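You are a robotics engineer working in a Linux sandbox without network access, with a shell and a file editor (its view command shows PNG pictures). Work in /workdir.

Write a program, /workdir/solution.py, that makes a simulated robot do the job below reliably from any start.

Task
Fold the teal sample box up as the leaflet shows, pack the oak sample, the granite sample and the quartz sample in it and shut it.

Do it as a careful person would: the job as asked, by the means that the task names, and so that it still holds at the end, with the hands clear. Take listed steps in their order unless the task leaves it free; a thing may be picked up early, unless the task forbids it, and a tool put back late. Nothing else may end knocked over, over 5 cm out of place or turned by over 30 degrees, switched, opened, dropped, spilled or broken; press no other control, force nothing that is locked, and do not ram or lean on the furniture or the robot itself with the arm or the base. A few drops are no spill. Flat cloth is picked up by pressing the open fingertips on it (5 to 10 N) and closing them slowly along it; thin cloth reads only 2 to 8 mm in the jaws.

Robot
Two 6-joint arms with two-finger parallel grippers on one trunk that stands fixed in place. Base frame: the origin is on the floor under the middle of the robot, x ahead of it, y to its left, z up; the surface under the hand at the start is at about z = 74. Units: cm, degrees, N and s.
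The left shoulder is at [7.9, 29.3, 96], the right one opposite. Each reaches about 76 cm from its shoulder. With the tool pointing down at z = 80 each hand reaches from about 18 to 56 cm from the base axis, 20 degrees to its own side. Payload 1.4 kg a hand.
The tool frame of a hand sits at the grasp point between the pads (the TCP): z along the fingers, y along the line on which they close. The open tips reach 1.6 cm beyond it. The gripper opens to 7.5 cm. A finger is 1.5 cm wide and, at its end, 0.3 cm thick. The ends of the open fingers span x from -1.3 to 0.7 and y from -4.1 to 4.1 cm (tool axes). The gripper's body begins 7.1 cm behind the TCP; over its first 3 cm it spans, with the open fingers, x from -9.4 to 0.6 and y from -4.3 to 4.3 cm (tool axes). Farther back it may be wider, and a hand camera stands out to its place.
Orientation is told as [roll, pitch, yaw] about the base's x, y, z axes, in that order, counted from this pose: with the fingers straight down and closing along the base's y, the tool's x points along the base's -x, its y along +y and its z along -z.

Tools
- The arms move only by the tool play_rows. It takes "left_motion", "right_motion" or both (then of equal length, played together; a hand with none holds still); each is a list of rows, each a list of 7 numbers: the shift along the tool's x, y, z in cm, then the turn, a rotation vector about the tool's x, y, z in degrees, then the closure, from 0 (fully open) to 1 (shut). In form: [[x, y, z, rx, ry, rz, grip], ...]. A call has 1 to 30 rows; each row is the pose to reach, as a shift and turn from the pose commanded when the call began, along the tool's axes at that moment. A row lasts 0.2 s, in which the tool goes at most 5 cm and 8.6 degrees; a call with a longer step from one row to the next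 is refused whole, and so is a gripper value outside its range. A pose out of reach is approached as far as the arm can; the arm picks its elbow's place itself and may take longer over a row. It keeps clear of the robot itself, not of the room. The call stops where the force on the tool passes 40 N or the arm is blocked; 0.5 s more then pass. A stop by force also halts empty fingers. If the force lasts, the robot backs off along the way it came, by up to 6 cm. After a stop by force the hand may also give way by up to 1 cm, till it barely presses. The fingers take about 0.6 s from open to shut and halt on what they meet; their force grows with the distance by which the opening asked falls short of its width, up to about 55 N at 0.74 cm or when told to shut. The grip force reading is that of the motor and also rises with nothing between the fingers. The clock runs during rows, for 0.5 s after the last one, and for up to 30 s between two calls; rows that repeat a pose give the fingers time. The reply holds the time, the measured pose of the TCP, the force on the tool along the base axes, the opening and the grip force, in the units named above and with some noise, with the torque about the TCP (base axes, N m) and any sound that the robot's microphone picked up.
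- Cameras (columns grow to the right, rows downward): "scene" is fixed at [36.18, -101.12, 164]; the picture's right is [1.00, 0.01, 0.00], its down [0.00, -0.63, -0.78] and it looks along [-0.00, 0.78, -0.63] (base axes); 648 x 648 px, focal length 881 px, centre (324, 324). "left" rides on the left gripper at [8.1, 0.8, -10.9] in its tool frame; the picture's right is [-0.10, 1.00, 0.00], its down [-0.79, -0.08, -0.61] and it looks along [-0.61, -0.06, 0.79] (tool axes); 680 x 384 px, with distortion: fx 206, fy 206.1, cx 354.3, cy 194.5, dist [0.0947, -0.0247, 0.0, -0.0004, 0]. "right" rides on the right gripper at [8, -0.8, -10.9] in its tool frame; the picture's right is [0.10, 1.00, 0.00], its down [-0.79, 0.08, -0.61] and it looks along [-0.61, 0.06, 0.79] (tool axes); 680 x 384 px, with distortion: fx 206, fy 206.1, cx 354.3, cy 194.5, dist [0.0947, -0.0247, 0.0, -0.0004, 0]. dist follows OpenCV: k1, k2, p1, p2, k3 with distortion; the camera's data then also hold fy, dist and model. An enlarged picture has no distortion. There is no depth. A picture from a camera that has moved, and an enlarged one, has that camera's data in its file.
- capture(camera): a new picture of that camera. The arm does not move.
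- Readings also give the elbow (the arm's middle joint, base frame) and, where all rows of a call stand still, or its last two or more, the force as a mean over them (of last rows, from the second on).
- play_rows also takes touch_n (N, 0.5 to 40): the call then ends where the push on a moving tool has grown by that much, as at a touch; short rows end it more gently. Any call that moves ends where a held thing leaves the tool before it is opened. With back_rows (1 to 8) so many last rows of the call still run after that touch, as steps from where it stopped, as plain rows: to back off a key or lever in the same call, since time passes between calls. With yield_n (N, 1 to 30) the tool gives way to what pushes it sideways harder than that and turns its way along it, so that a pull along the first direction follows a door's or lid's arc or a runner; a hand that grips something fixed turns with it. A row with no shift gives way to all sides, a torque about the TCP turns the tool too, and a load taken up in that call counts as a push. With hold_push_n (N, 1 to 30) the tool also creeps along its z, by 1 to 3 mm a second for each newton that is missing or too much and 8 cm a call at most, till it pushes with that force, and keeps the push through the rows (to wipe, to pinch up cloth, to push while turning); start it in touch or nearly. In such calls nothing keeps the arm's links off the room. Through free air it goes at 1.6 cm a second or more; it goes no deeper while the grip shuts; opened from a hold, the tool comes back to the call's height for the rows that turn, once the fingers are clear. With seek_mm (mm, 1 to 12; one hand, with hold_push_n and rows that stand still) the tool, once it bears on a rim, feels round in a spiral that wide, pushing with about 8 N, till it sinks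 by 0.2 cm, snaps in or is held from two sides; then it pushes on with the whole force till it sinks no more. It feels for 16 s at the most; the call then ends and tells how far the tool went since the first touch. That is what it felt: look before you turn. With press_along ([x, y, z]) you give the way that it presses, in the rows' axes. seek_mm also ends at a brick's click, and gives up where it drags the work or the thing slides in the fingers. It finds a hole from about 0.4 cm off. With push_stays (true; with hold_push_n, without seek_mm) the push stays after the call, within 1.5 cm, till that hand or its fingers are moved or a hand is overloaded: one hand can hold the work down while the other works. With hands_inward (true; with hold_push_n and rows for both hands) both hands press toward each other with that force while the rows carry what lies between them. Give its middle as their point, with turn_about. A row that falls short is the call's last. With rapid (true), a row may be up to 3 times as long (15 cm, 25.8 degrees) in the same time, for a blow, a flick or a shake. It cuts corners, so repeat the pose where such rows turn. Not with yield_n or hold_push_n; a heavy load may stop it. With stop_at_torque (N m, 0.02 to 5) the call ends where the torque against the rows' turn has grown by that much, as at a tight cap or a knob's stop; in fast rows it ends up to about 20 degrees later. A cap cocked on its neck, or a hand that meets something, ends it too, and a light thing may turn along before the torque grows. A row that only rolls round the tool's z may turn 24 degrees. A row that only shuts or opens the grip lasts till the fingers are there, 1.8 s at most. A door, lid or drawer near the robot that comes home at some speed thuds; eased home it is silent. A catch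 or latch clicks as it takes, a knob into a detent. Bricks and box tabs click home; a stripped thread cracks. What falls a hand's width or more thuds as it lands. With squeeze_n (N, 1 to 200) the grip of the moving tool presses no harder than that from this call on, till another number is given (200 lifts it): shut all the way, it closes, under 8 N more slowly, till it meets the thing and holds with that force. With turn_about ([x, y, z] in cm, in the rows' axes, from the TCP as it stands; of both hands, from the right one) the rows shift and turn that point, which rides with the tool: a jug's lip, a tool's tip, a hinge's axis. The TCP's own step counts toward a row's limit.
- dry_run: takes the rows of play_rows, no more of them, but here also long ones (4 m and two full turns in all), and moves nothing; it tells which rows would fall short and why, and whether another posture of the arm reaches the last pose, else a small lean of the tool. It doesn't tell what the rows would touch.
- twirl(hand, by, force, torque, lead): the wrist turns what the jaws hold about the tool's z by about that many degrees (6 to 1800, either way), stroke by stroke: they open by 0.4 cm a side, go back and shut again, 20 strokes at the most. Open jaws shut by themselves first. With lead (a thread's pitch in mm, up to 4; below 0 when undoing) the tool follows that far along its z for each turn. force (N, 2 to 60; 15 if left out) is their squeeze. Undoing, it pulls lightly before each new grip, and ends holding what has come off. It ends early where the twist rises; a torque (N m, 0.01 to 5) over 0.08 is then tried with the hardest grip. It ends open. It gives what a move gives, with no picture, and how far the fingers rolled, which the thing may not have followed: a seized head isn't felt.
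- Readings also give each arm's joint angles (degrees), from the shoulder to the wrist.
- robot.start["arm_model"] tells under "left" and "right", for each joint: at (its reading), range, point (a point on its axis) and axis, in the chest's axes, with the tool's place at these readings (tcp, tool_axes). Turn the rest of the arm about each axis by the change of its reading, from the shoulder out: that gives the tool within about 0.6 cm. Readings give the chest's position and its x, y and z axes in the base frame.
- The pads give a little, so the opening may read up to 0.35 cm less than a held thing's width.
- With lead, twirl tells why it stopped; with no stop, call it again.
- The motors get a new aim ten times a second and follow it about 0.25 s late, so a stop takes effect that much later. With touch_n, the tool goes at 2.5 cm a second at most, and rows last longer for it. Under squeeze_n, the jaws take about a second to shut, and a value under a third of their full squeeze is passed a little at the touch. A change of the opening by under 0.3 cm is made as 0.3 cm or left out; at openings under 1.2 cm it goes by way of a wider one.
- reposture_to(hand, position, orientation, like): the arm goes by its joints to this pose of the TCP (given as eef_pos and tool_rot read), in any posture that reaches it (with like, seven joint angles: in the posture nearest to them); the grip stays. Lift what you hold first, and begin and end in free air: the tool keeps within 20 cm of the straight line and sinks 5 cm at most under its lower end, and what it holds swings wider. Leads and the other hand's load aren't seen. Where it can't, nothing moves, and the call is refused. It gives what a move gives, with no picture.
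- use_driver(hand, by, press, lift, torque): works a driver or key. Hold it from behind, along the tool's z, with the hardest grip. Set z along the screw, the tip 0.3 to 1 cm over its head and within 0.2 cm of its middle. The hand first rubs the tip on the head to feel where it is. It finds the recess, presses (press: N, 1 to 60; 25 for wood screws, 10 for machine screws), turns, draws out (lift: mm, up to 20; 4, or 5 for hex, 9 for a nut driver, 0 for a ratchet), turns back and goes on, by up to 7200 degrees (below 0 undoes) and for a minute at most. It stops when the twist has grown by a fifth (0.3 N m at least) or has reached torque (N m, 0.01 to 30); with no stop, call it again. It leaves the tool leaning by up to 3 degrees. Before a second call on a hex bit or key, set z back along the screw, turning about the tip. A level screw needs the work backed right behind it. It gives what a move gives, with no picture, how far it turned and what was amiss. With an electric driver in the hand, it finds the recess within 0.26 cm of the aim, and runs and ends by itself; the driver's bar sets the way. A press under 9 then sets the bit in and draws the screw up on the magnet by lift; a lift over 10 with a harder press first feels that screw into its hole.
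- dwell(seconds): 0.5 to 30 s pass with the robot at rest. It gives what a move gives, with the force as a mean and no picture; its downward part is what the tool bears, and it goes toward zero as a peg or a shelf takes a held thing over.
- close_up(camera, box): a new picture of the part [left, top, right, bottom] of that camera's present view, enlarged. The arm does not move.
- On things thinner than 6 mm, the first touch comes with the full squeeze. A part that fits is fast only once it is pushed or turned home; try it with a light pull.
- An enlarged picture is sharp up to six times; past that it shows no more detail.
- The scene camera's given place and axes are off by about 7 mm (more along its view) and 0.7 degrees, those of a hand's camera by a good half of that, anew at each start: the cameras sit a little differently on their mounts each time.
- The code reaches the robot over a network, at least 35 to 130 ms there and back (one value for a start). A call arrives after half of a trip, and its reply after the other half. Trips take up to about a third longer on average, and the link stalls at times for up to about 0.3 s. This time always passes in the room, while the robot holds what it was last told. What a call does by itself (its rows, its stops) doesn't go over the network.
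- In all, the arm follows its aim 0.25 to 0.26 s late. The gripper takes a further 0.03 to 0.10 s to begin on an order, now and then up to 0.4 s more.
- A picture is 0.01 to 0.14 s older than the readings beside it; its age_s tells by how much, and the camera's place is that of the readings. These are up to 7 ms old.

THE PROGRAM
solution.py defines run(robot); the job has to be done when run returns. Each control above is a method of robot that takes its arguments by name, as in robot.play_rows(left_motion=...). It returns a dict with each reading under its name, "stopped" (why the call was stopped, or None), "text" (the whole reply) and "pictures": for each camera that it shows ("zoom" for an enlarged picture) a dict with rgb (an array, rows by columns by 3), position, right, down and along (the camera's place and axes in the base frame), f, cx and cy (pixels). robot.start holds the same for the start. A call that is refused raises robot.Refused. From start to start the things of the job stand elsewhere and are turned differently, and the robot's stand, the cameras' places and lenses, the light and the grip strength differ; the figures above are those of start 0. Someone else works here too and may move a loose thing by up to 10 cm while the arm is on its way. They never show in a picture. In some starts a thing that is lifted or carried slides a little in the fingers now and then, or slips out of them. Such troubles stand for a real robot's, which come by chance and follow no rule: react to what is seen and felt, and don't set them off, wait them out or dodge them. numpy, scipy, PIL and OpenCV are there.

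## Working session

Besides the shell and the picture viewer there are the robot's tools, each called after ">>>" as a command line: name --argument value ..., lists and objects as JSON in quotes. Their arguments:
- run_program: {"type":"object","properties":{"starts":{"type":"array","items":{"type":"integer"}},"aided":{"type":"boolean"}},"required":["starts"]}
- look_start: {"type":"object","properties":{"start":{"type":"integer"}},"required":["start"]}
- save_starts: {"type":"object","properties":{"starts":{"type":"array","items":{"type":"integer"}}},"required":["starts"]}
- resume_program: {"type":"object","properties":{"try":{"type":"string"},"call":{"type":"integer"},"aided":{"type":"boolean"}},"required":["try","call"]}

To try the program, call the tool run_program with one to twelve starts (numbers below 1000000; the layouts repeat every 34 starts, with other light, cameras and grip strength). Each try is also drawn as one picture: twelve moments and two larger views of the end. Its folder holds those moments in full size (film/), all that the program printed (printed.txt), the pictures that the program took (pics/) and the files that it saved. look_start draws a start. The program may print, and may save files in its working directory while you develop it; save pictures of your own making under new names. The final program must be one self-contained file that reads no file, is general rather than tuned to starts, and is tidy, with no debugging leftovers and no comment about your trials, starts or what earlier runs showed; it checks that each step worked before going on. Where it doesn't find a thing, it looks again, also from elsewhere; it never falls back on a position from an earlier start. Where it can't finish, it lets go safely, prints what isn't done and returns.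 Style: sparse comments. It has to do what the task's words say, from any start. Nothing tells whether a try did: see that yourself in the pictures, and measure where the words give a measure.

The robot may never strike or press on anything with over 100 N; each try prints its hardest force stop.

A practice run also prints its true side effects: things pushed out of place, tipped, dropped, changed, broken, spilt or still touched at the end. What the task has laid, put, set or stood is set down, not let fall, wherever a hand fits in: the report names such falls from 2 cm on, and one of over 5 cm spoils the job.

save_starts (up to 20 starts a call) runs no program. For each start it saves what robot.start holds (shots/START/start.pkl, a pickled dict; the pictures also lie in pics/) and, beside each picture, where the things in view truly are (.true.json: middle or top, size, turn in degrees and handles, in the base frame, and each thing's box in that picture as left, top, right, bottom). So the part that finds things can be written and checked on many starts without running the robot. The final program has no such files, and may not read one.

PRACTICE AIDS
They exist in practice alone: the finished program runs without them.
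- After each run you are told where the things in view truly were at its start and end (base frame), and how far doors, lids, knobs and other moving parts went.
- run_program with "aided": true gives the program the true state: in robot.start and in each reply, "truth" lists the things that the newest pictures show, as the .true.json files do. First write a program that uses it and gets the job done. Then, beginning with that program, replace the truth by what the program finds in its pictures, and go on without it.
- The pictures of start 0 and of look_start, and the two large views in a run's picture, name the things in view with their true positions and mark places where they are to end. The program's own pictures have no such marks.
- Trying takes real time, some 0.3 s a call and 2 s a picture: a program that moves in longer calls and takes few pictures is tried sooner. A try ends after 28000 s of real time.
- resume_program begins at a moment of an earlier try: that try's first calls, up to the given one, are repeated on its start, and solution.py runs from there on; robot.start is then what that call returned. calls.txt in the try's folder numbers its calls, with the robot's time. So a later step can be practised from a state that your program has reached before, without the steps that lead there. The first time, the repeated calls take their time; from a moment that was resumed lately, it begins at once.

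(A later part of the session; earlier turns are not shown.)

```bash
cd /workdir; ls; wc -l *.py; ls tools
```

```text
__pycache__
ak.py
arms.py
box.py
core.py
dev.py
exp.py
job.py
kin.py
lib.py
log.pkl
mock.py
moves.py
old
packing.py
pics
probes.pkl
rig.py
room.py
runs
scratch
shots
sight.py
solution.py
start0
survey.py
tools
    56 ak.py
   226 arms.py
   127 box.py
   282 core.py
    52 dev.py
    14 exp.py
   211 job.py
    32 kin.py
     5 lib.py
    68 mock.py
   340 moves.py
   200 packing.py
    43 rig.py
   109 room.py
   178 sight.py
     4 solution.py
   174 survey.py
  2121 total
build.py
devsol.py
ed.py
lg.sh
mockall.sh
mont.py
mshow.sh
rect.py
rel.py
s1.py
stations.py
summ.py
worlds.py
```

```bash
cd /workdir; cat core.py arms.py
```

```text
import re
from contextlib import suppress
from functools import partial
from itertools import product

import cv2
import numpy as np
from scipy.ndimage import gaussian_filter1d
from scipy.optimize import minimize
from scipy.spatial.transform import Rotation

X, Y, Z = np.eye(3)
DOWN = np.diag([-1., 1., -1.])
TABLE = 74.0


class Trouble(Exception):
    pass


def dot(a, b):
    return (a * b).sum(-1)


def norm(a):
    return np.linalg.norm(a, axis=-1)


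def apply(R, v):
    return (R @ np.asarray(v, float)[..., None])[..., 0]


def sind(a):
    return np.sin(np.radians(a))


def cosd(a):
    return np.cos(np.radians(a))


def turn(axis, degrees=1):
    w = np.asarray(axis, float) * np.asarray(degrees, float)[..., None]
    return Rotation.from_rotvec(w.reshape(-1, 3), degrees=True).as_matrix().reshape(w.shape + (3,))


def rotvec(R):
    return Rotation.from_matrix(R).as_rotvec(degrees=True)


def heading(degrees):
    return np.stack([cosd(degrees), sind(degrees), 0. * np.asarray(degrees)], -1)


def bearing(v):
    return np.degrees(np.arctan2(v[..., 1], v[..., 0]))


def wrap(degrees):
    return (degrees + 180) % 360 - 180


def grid(*ranges):
    return np.stack(np.meshgrid(*ranges, indexing='ij'), -1).reshape(-1, len(ranges)).astype(float)


# ---- The arms

LINKS = 2.0, 26.4, 25.22, 7.35
WRIST = np.array([-4.4, 0, -16.63])
Q_MIN = np.array([-140, -88, 0, -74, -88, -118])
Q_MAX = np.array([140, 118, 161, 101.5, 88, 118])
STIFFNESS = np.radians([8000, 8000, 8000, 1000, 1000, 1000.])
TIP = np.array([0, 0, 1.6])


def row_of_balls(a, b, count, radius):
    return np.c_[np.linspace(a, b, count), np.full(count, radius)]


FINGER = np.vstack([row_of_balls([.05, .15, 1.1], [-.1, 1, -5], 5, .55), row_of_balls([-1.2, .25, .25], [-3.4, .5, -2.1], 3, .5),
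                    row_of_balls([-4.8, .7, -3.3], [-8.5, 1, -5.3], 3, .55)])
BODY = np.vstack([row_of_balls([-1.2, s, -8.6], [-7.6, s, -8.6], 3, .7) for s in (3.26, -3.26)]
                 + [row_of_balls([-4.4, 0, -10], [-4.4, 0, -17], 3, .8), row_of_balls([10.4, 0, -8.6], [1, 0, -12.5], 4, .75)])
RADII = np.r_[FINGER[:, 3], FINGER[:, 3], BODY[:, 3], 3.7, 3.8, 5, [3.3] * 6, [5.5] * 3]
ALL = np.ones(len(RADII), bool)
BULK = ~np.isin(np.arange(len(RADII)), [i + first for i in (0, 1, 2, 5) for first in (0, len(FINGER))])
BONES = np.array([(i + first, j + first) for first in (0, len(FINGER)) for i, j in ((0, 4), (0, 5), (5, 7), (7, 10))] + [(31, 34)]).T
OUTLINE = np.array([[x, side * (.22 + .2 * h), -h] for h in np.arange(0, 4.4, .25) for x in (.65, -.6 - .93 * h) for side in (1, -1)])

# The links as the robot's own collision check sees them: x, y, z and radius of balls
SHELL = {
    'upper arm': np.array([[0, 0, 8, 5.5], [.2, 0, 15.5, 3.4], [.3, -.2, 23.5, 5.1], [2.2, 6.4, 31.3, 1.9]]),
    'forearm': np.array([[-4.3, -3.6, 3.8, 5], [-2.2, .1, 13, 3.3], [-.1, 0, 19.1, 3.1], [-1.3, 0, 21.5, 4.1]]),
    'bend': np.array([[0, 0, .4, 5]]),
    'wrist': np.array([[-2.2, -7.8, -3.7, .3], [.2, -7.9, -2.8, 1.7], [2.3, -9, -1.6, .5], [-2, -8.7, -1.4, 1], [0, -.1, -1.2, 3.2],
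                       [0, -4.9, -.7, 2.9], [1.4, -7.2, -.6, 1.8], [0, -6.5, 0, 3.1], [2.5, -8.8, .2, .7], [-2.3, -8.7, .6, .9],
                       [0, .1, 1.4, 3.1], [1.5, -8.5, 1.8, 1.1], [-1.4, -8.7, 2.1, .9], [.1, -8.4, 2.3, 1.2]]),
    'hand': np.array([[-9.4, -1.1, -10.7, .3], [-8.3, 4.2, -8.7, .4], [.2, -3.3, -7.9, .6], [-8.4, -4.3, -7.7, .5], [-9.5, 1.6, -7.6, .5],
                      [-8.8, 3.9, -7.2, .5], [-.1, 3.6, -7, .8], [0, -3.7, -6.4, .3]]),
    'camera': np.array([[8.4, 2.1, -13.4, .3], [8.8, -.3, -13.3, .4], [6.3, 0, -12.5, .4], [3.5, .5, -12.3, .8], [9.8, 1.9, -12.3, .5],
                        [10.1, .1, -12.2, .3], [9.1, .1, -10.9, .5], [8.8, 2, -10.9, .4]]),
    'finger': np.array([[-9.2, 2.3, -6.7, .4], [-5.3, 2.6, -6.6, .5], [-.8, 2.6, -6.2, .3], [.7, 2.4, -5.8, .4], [-9.2, 0, -5.2, .5],
                        [-9.1, 2.4, -5.1, .3], [-5.8, 2.1, -4, .4], [.6, 1.6, -3.7, .5], [-2.9, 1.2, -1.4, .4], [.8, .9, -1.2, .3],
                        [.7, .2, 1.5, .4], [-1.4, 0, 1.6, .3]]),
}
SHELL_RADII = np.vstack([*SHELL.values(), SHELL['finger']])[:, 3]


class Linkage:
    def __init__(self, shoulder):
        self.shoulder = np.array(shoulder, float)

    def inverse(self, p, R):
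        """Joint angles for tool poses; a negative elbow angle means out of reach."""
        off, upper, fore, short = LINKS
        w = p + R @ WRIST - self.shoulder
        a = bearing(w)
        out, side, z = heading(a), heading(a + 90), R[..., 2]
        t = np.arctan2(dot(z, out), z[..., 2]) % (2 * np.pi)
        axis = np.cross(out * np.sin(t)[..., None] + Z * np.cos(t)[..., None], side)
        r, h = dot(w, out) - short * np.sin(t) - off, w[..., 2] - short * np.cos(t)
        c = (r * r + h * h - upper ** 2 - fore ** 2) / (2 * upper * fore)
        b = np.arccos(np.clip(c, -1, 1))
        s = np.arctan2(r, h) - np.arctan2(fore * np.sin(b), upper + fore * np.cos(b))
        return np.degrees(np.stack([np.radians(a), s, b - np.maximum(c - 1, 0), t - s - b, -np.arcsin(np.clip(dot(z, side), -1, 1)),
                                    np.arctan2(dot(R[..., 1], axis), -dot(R[..., 0], axis))], -1))

    def chain(self, q):
        """Tool position and rotation, and the joints' points and axes."""
        off, upper, fore, short = LINKS
        out, side = heading(q[..., 0]), heading(q[..., 0] + 90)
        pitch = np.cumsum(q[..., 1:4], -1)[..., None]
        d = out[..., None, :] * sind(pitch) + Z * cosd(pitch)
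        root = self.shoulder + off * out
        elbow = root + upper * d[..., 0, :]
        bend = elbow + fore * d[..., 1, :]
        wrist = bend + short * d[..., 2, :]
        axis = np.cross(d[..., 2, :], side)
        z = d[..., 2, :] * cosd(q[..., 4:5]) - side * sind(q[..., 4:5])
        w, c, s = np.cross(z, axis), cosd(q[..., 5:]), sind(q[..., 5:])
        R = np.stack([-axis * c - w * s, axis * s - w * c, z], -1)
        points = np.stack([self.shoulder + 0 * out, root, elbow, bend, wrist, wrist], -2)
        return wrist - R @ WRIST, R, points, np.stack([Z + 0 * out, side, side, side, -axis, z], -2)

    def forward(self, q):
        return self.chain(q)[:2]

    def reach(self, point, R, on_tool=TIP):
        return self.inverse(point - apply(R, on_tool), R)

    def give(self, q, point, force, torque=0):
        """How far the soft joints yield while the hand exerts a force at a point."""
        _, _, points, axes = self.chain(q)
        moment = np.cross(np.asarray(point)[..., None, :] - points, np.asarray(force, float)[..., None, :])
        return dot(moment + torque, axes) / STIFFNESS

    def strained(self, q, point, force):
        """The command that exerts the force at q, cut back where the strain passes 1: an arm that trails further counts as blocked."""
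        give = self.give(q, point, force)
        lag = norm(self.forward(q + give)[0] - self.forward(q)[0])
        strain = np.maximum((lag - .38 * norm(force)) / 4.2, np.abs(give[..., :3]).max(-1) / 9.4)
        return q + give / np.maximum(strain, 1)[..., None], strain

    def loaded(self, q, point, force):
        return self.strained(q, point, force)[0]

    def balls(self, q, grip):
        p, R, points, axes = self.chain(q)
        finger = FINGER[:, :3] + 3.75 * (1 - grip) * Y
        on_tool = np.vstack([finger, finger * [1, -1, 1], BODY[:, :3]])
        root, elbow, bend, wrist = (points[..., i, :] for i in (1, 2, 3, 4))
        arm = [wrist - 6.37 * axes[..., 4, :], wrist - 1.69 * axes[..., 4, :], bend]
        arm += [elbow + (bend - elbow) * s for s in np.linspace(0, .85, 6)] + [root + (elbow - root) * s for s in (.3, .55, .8)]
        return np.concatenate([p[..., None, :] + on_tool @ np.swapaxes(R, -1, -2), np.stack(arm, -2)], -2)

    def shell(self, q, grip):
        p, R, points, axes = self.chain(q)
        spans = np.diff(points[..., 1:5, :], axis=-2) / np.array(LINKS)[1:, None]
        ys, zs = axes[..., 1:5, :], np.concatenate([spans, axes[..., 5:, :]], -2)
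        frames, finger = np.stack([np.cross(ys, zs), ys, zs], -2), SHELL['finger'][:, :3] + 3.75 * (1 - grip) * Y
        on_tool = np.vstack([SHELL['hand'][:, :3], SHELL['camera'][:, :3] * [1, np.sign(self.shoulder[1]), 1], finger, finger * [1, -1, 1]])
        parts = [points[..., i + 1, None, :] + balls[:, :3] @ frames[..., i, :, :] for i, balls in enumerate(list(SHELL.values())[:4])]
        return np.concatenate(parts + [p[..., None, :] + on_tool @ np.swapaxes(R, -1, -2)], -2)


def camera_pose(picture):
    axes = np.c_[picture['right'], picture['down'], picture['along']]
    return np.array(picture['position'], float), Rotation.from_matrix(axes).as_matrix()


class Arm(Linkage):
    """An arm as it truly stands; `nominal` is the arm that the motors read and are told."""

    def __init__(self, name, start):
        self.name, self.side = name, 1 if name == 'left' else -1
        self.nominal = Linkage([6, 30 * self.side, 96])
        self.errors = np.zeros(15)
        self.read(start)
        (p, R), (at, axes) = self.nominal.forward(self.reading), camera_pose(start['pictures'][name])
        self.mount = (at - p) @ R, R.T @ axes
        self.order, self.grip = self.reading, float(np.clip(1 - self.width / 7.5, 0, 1))
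        self.unsure, self.tried = False, []
        self.home = self.nominal.inverse(np.array([31, 30 * self.side, 98.]), DOWN)

    offset = property(lambda self: self.errors[:6])
    shoulder = property(lambda self: self.nominal.shoulder + self.errors[6:9])
    now = property(lambda self: self.reading + self.offset)
    q = property(lambda self: self.order + self.offset)
    parked = property(lambda self: self.home + self.offset)
    occupied = property(lambda self: self.told(np.array([self.q, self.now]), self.grip))
    aside = property(lambda self: self.parked + [40 * self.side, 0, 0, 0, 0, 0])

    def read(self, reply):
        value = lambda key: reply[f'{self.name}_{key}']
        R = Rotation.from_euler('xyz', value('tool_rot'), degrees=True).as_matrix() @ DOWN
        self.reading = self.nominal.inverse(np.array(value('eef_pos')), R)
        self.force = np.array(reply.get(self.name + '_mean force', value('wrist_force')))
        self.torque, self.width, self.joints = np.array(value('ft_torque')), value('gripper_width'), value('joint angles')

    def at(self, q):
        return np.allclose(self.q, q)

    def tip(self, on_tool=TIP, q=None):
        p, R = self.forward(self.now if q is None else q)
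        return p + apply(R, on_tool)

    def lens(self):
        """The camera's pose on the tool."""
        return self.mount[0] + self.errors[9:12], turn(self.errors[12:]) @ self.mount[1]

    def told(self, q, grip):
        return self.nominal.shell(q - self.offset, grip)

    def crowded(self, q):
        """Whether the other arm, at these joint angles, comes near this one's parking place."""
        return arm_gap(self.shell(self.parked, 0), self.other.shell(q, 0)) < 10

    def slack(self, q):
        room = np.minimum(q - self.offset - Q_MIN, Q_MAX - q + self.offset)
        room[..., 2] = (room[..., 2] - 19) / 2
        return room.min(-1)

    def raised(self, q, height, other=None):
        """The same tool rotation higher up, shifted a little if the reach, the beam or the other arm asks for it."""
        (p, R), back = self.forward(q), -heading(q[0])
        if height <= 2:
            return self.inverse(p + Z * height, R)
        other = self.other.occupied if other is None else other
        for shift, rise in product((0, 2 * back, 1.5 * X, 4 * back, 3 * X, 7 * back, 5 * X), (height, .7 * height)):
            up = self.inverse(p + Z * rise + shift, R)
            told = self.told(np.linspace(q, up, 5), .5)
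            gaps = np.array([trunk_gap(told), arm_gap(told, other)])
            if self.slack(up) > 0 and (gaps.min(1) > np.minimum(gaps[:, 0] - .05, .6)).all():
                return up
        return q


def trunk_gap(B):
    """Least gap between each shell and the beam that carries the arms."""
    d = np.abs(B - [0, 0, 82.4]) - [15.5, 43.2, 2.8]
    return (norm(np.maximum(d, 0)) + np.minimum(d.max(-1), 0) - SHELL_RADII).min(-1) - 0.7


def arm_gap(A, B):
    """Least gap between each shell in A and all the shells in B."""
    A, B = np.float32(A), np.float32(B).reshape(-1, len(SHELL_RADII), 3)
    square = np.inf
    for shell in B:
        square = np.minimum(square, dot(shell, shell) - 2 * (A.reshape(-1, 3) @ shell.T).reshape(*A.shape[:-1], -1))
    return (np.sqrt(np.abs(square + dot(A, A)[..., None])) - np.float32(SHELL_RADII + SHELL_RADII[:, None])).min((-1, -2))


def room_gap(B, slabs):
    gap = (B[..., 2] - TABLE - RADII)[..., BULK].min(-1)
    for centre, axes, size, which in slabs:
        local = (B - centre[..., None, :]) @ axes
        d = np.abs(local[..., which, :]) - size
        a, b = (local[..., ends[which[BONES].all(0)], :] for ends in BONES)
        share = a[..., 2] / (a[..., 2] - b[..., 2] + 1e-9)
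        pierced = np.where(np.abs(share - .5) < .5, (np.abs(a + share[..., None] * (b - a)) - size)[..., :2].max(-1) - .5, np.inf)
        gap = np.minimum(gap, np.minimum(pierced.min(-1), (norm(np.maximum(d, 0)) + np.minimum(d.max(-1), 0) - RADII[which]).min(-1)))
    return gap
from room import *

# ---- Moving


def leaning(tilts, yaw_step=20):
    """Tool rotations: every yaw, leaning every way by the given angles."""
    leans = [turn(heading(a), t) for t in tilts for a in range(0, 360 if t else 1, 30)]
    return (np.array(leans)[:, None] @ turn(Z, np.arange(0, 360, yaw_step)) @ DOWN).reshape(-1, 3, 3)


def tilt_of(R):
    return np.degrees(np.arccos(np.clip(-R[..., 2, 2], -1, 1)))


def bulge(R, toward, depth):
    """How far the lowest centimetres of the shut fingers stand out from their tip in a direction."""
    points = OUTLINE @ np.swapaxes(R, -1, -2)
    return np.where(points[..., 2] < depth, dot(points, toward[..., None, :]), 0).max(-1)


class Stroke:
    """The best of many ways to lead a point of the tool along a path; it can be done if margin > 0."""

    def __init__(self, arm, rotations, points, forces=(0, 0, 0), on_tool=TIP, grip=1, cost=0, slabs=(), avoid=None):
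        R = rotations if rotations.ndim == 4 else rotations[:, None]
        points = np.asarray(points, float) + np.zeros((len(R), 1, 1))
        q = arm.reach(points, R + np.zeros(points.shape + (3,)), on_tool)
        margin = arm.slack(q).min(-1) / 4
        cost = cost + np.zeros(len(R)) + sum(.35 * np.exp(-(norm(q[:, 0] - tried) / 15) ** 2) for tried in arm.tried)
        merit = lambda margin, cost: np.minimum(margin, 2) + 3 * np.minimum(margin - 1, 0) - cost
        order = np.argsort(-merit(margin, cost))
        self.arm, self.grip, self.points, self.score, self.margin = arm, grip, points[0], -np.inf, min(margin.max(), -1)
        for part in np.array_split(order, len(order) // 60 + 1):
            part = part[(margin[part] > -.5) & (merit(margin[part], cost[part]) > self.score)]
            if not len(part):
                continue
            command, strain = arm.strained(q[part], points[part], np.broadcast_to(forces, points.shape)[part])
            cost[part] += np.interp(strain.max(-1), [.6, 1, 3], [0, .3, 7])
            told = arm.told(np.stack([q[part], command], 2), grip)
            room = np.min([margin[part], arm.slack(command).min(-1) / 4, trunk_gap(told).min((1, 2)) - .5], 0)
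            checks = [lambda left: room_gap(arm.balls(q[part[left]], grip), slabs).min(-1) + .6]
            if avoid is not None:
                checks += [lambda left: arm_gap(arm.shell(q[part[left]], grip), avoid[0]).min(-1) - .3,
                           lambda left: arm_gap(told[left], avoid[1]).min((1, 2)) - .7]
            for check in checks:
                left = (room > -.5) & (merit(room, cost[part]) > self.score)
                if left.any():
                    room[left] = np.minimum(room[left], check(left))
            i = np.argmax(np.where(room > -.5, merit(room, cost[part]), -np.inf))
            if merit(room, cost[part])[i] > self.score and room[i] > -.5:
                self.score, self.margin, self.choice = merit(room, cost[part])[i], room[i], part[i]
                self.q, self.points, self.command = q[part[i]], points[part[i]], command[i]
                self.R, self.swept = arm.forward(self.q)[1], (arm.shell(self.q, grip), told[i])


def best(strokes):
    return max(strokes, key=lambda stroke: stroke.score)


def route(arm, start, goal, slabs, grip, other, effort=0):
    """The least gap and the joint angles of a way through the air, coming down from above."""
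    def gaps(q):
        told = arm.told(q, grip)
        room = room_gap(arm.balls(q, grip), slabs), arm.slack(q) + 7, arm.tip(q=q)[..., 2] - TABLE - 1
        return np.min(room, 0), np.minimum(arm_gap(told, other), trunk_gap(told) + .3)

    def clearer(q):
        steps = q + rng.normal(size=(200, 6)) * [3, 3, 4, 5, 5, 10]
        room, apart = gaps(np.linspace(q, steps, 4)[1:])
        safety = np.min([room.min(0), apart.min(0), arm.slack(steps)], 0).clip(None, 2)
        return steps[np.argmax(3 * safety + apart[-1].clip(None, 4) - norm((steps - arm.parked) / [8, 20, 20, 20, 20, 60]))]

    def lifted(clear):
        return [[arm.raised(q, max(TABLE + clear - arm.forward(q)[0][2], 0), other)] for q in (start, goal)]
    found, rng, ends = (-np.inf, None), np.random.default_rng(0), lifted(7)
    tight = gaps(np.array([start, goal]))[1]
    for trial in range(3 + effort):
        if trial > 2:
            ends = [end + [clearer(end[-1])] * int(gaps(end[-1])[1] < 9) for end in ends]
        first, last = lifted((7, 12, 20)[trial]) if trial < 3 else ends
        for via in ([], [np.r_[arm.parked[:3], last[-1][3:]]], [arm.parked]):
            way = np.array([start, *first, *via, *last[::-1], goal])
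            room, apart = gaps(np.linspace(way[:-1], way[1:], 16))
            for near, gap in zip((apart[:, :min(len(first), 2)], apart[:, -min(len(last), 2):]), tight):
                near[:] = (near - min(gap - .3, 0)) * 1.9 / np.clip(gap, .3, 1.9)
            found = max(found, (min(room[:, 1:-1].min(), apart.min()) - .5, way[1:]), key=lambda f: f[0])
            if found[0] > 1:
                return found
    return found


class Body:
    """The robot's two arms and its cameras."""

    def __init__(self, robot):
        self.robot, self.reply, self.clicked = robot, robot.start, False
        self.arms = left, right = Arm('left', robot.start), Arm('right', robot.start)
        left.other, right.other = right, left
        self.scene = View(robot.start['pictures']['scene'])

    def take(self, reply):
        self.reply = reply
        self.clicked |= 'click' in (reply.get('heard') or '')
        for arm in self.arms:
            arm.read(reply)

    def rows(self, arm, path, grips, speed, spin):
        rows, now = [], np.r_[arm.q, arm.grip if np.ndim(grips) else grips]
        for goal in np.c_[path, np.broadcast_to(grips, len(path))]:
            if rows and np.allclose(goal, now):
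                continue
            for count in range(1, 300):
                between = np.linspace(now, goal, count + 1)
                p, R = arm.nominal.forward(between[:, :6] - arm.offset)
                if norm(np.diff(p, axis=0)).max() <= speed and norm(rotvec(np.swapaxes(R[:-1], 1, 2) @ R[1:])).max() <= spin:
                    break
            rows += list(between[1:])
            now = goal
        return rows

    def play(self, paths, grip=None, speed=4., spin=8., rest=2, carrying=False, **options):
        """Leads the arms through lists of joint angles; False if a stop or a limit cut it short."""
        rows = {arm: self.rows(arm, path, arm.grip if grip is None else grip, speed, spin) for arm, path in paths.items()}
        count = max(map(len, rows.values())) + rest
        rows = {arm: np.array(r + r[-1:] * (count - len(r))) for arm, r in rows.items()}
        for first in range(0, count, 30):
            part, motion = {arm: r[first:first + 30] for arm, r in rows.items()}, {}
            for arm, r in part.items():
                (p0, R0), (p, R) = arm.nominal.forward(arm.order), arm.nominal.forward(r[:, :6] - arm.offset)
                motion[arm.name + '_motion'] = np.c_[(p - p0) @ R0, rotvec(R0.T @ R), r[:, 6].clip(0, 1)].tolist()
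            self.take(self.robot.play_rows(**motion, **options))
            stop, text = self.reply['stopped'] or '', self.reply['text']
            for arm, r in part.items():
                arm.order, arm.grip = self.reached(arm, np.r_[[arm.order], r[:, :6] - arm.offset], text), r[-1, 6]
            if not stop and 'short by' not in text:
                continue
            for arm in self.arms:
                arm.unsure = True
                if stop and arm in part or f'({arm.name} hand)' in stop:
                    arm.order = arm.reading
            row = re.search(r'in row (\d+)', text)
            if carrying or not row or 'left the tool' not in text:
                return False
            left = {arm: r[min(first + int(row[1]), count - 1):] for arm, r in rows.items()}
            return self.play({arm: r[:, :6] for arm, r in left.items()}, next(iter(left.values()))[:, 6], speed, spin, 0, **options)
        return True

    def reached(self, arm, orders, text):
        """Where the command has got to, if a row fell short."""
        short = re.search(r'(\w+) hand .*row (\d+): .*short by ([\d.]+) cm', text)
        if not short:
            return orders[-1]
        before, last = orders[int(short[2]) - 1:][:2]
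        step = norm(arm.nominal.forward(last)[0] - arm.nominal.forward(before)[0])
        return last + (before - last) * min(float(short[3]) / (step + .01), 1) * (short[1] == arm.name)

    def must(self, paths, *grip, **options):
        if not self.play(paths, *grip, **options):
            raise Trouble('a move was cut short')

    def jaws(self, arm, grip, rest=3, **options):
        return self.play({arm: [arm.q]}, grip, rest=rest, **options)

    def settle(self, arm, goal, near=.2, **options):
        """Takes up the slack of the joints until the tip stands where it should."""
        for _ in range(4):
            if norm(arm.tip() - arm.tip(q=goal)) > near:
                self.play({arm: [arm.q + np.clip(.8 * (goal - arm.now), -2, 2)]}, **options)

    def bear(self, arm, point, force):
        """Corrects the command until the hand is felt to exert the force at the point."""
        for _ in range(4):
            error = arm.loaded(arm.now, point, force) - arm.now - arm.give(arm.now, arm.tip(0 * Z), -arm.force, -100 * arm.torque)
            twist = 100 * arm.torque + np.cross(arm.tip(0 * Z) - point, arm.force)
            if norm(twist[:2]) > 20 or norm((arm.force + force)[:2]) > 2:
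                self.must({arm: [arm.q + np.clip(error, -4, 4)]})

    def release(self, arm, height=3, grip=None):
        """Takes the load off a hand, opens it if asked, and lifts it; outward first, if the beam is in the way."""
        self.play({arm: [arm.now]}, rest=0)
        if grip is not None:
            self.jaws(arm, grip)
        goal = arm.tip()[2] + height
        for _ in range(5):
            p, R = arm.forward(arm.q)
            way = [arm.inverse(p + 1.5 * X, R)] if "robot's body" in self.reply['text'] else []
            lifted = self.play({arm: way + [arm.raised([arm.q, *way][-1], goal - arm.tip()[2])]}, speed=2, rest=0)
            if not arm.unsure or lifted and norm(arm.tip() - arm.tip(q=arm.q)) < 1.5:
                return
            arm.order = arm.reading

    def anchor(self, arm):
        """Sets the commanded pose anew after a stop has left it in doubt."""
        if arm.unsure:
            p, R = arm.nominal.forward(arm.order)
            angles = Rotation.from_matrix(R @ DOWN).as_euler('xyz', degrees=True)
            with suppress(self.robot.Refused):
                self.take(self.robot.reposture_to(hand=arm.name, position=p.tolist(), orientation=angles.tolist(), like=arm.joints))
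                arm.unsure = False

    def picture(self, arm, window):
        view = View(self.robot.close_up(camera=arm.name if arm else 'scene', box=[int(v) for v in window])['pictures']['zoom'], arm)
        if not arm:
            view.given, view.spread = (self.scene.at, self.scene.R), self.scene.spread
            view.place()
        return view

    def look(self, arm, points, tiles=1):
        """Enlarged pictures of the points, from a hand's camera or, with no arm, the scene's."""
        given = self.robot.start['pictures'][arm.name if arm else 'scene']
        at, R = self.scene.at, self.scene.R
        if arm:
            p, tool = arm.forward(arm.now)
            at, R = p + tool @ arm.mount[0], tool @ arm.mount[1]
        d = (points - at) @ R
        d = d[d[:, 2] > .3 * norm(d)]
        xy = d[:, :2] / d[:, 2:]
        r2, (k1, k2) = dot(xy, xy)[:, None].clip(0, 3), given.get('dist', (0, 0))[:2]
        size = np.array(given['rgb'].shape[1::-1])
        pixels = np.clip([given['cx'], given['cy']] + given['f'] * xy * (1 + k1 * r2 + k2 * r2 ** 2), 0, size)
        if len(pixels) < 2:
            return []
        parts = np.array_split(pixels[np.argsort(pixels[:, np.ptp(pixels / size, axis=0).argmax()])], tiles)
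        cuts = [np.r_[part, following[:1]] for part, following in zip(parts, parts[1:] + parts[-1:])]
        return [self.picture(arm, np.r_[np.maximum(c.min(0) - size / 24, 0), np.minimum(c.max(0) + size / 24, size)]) for c in cuts]
```

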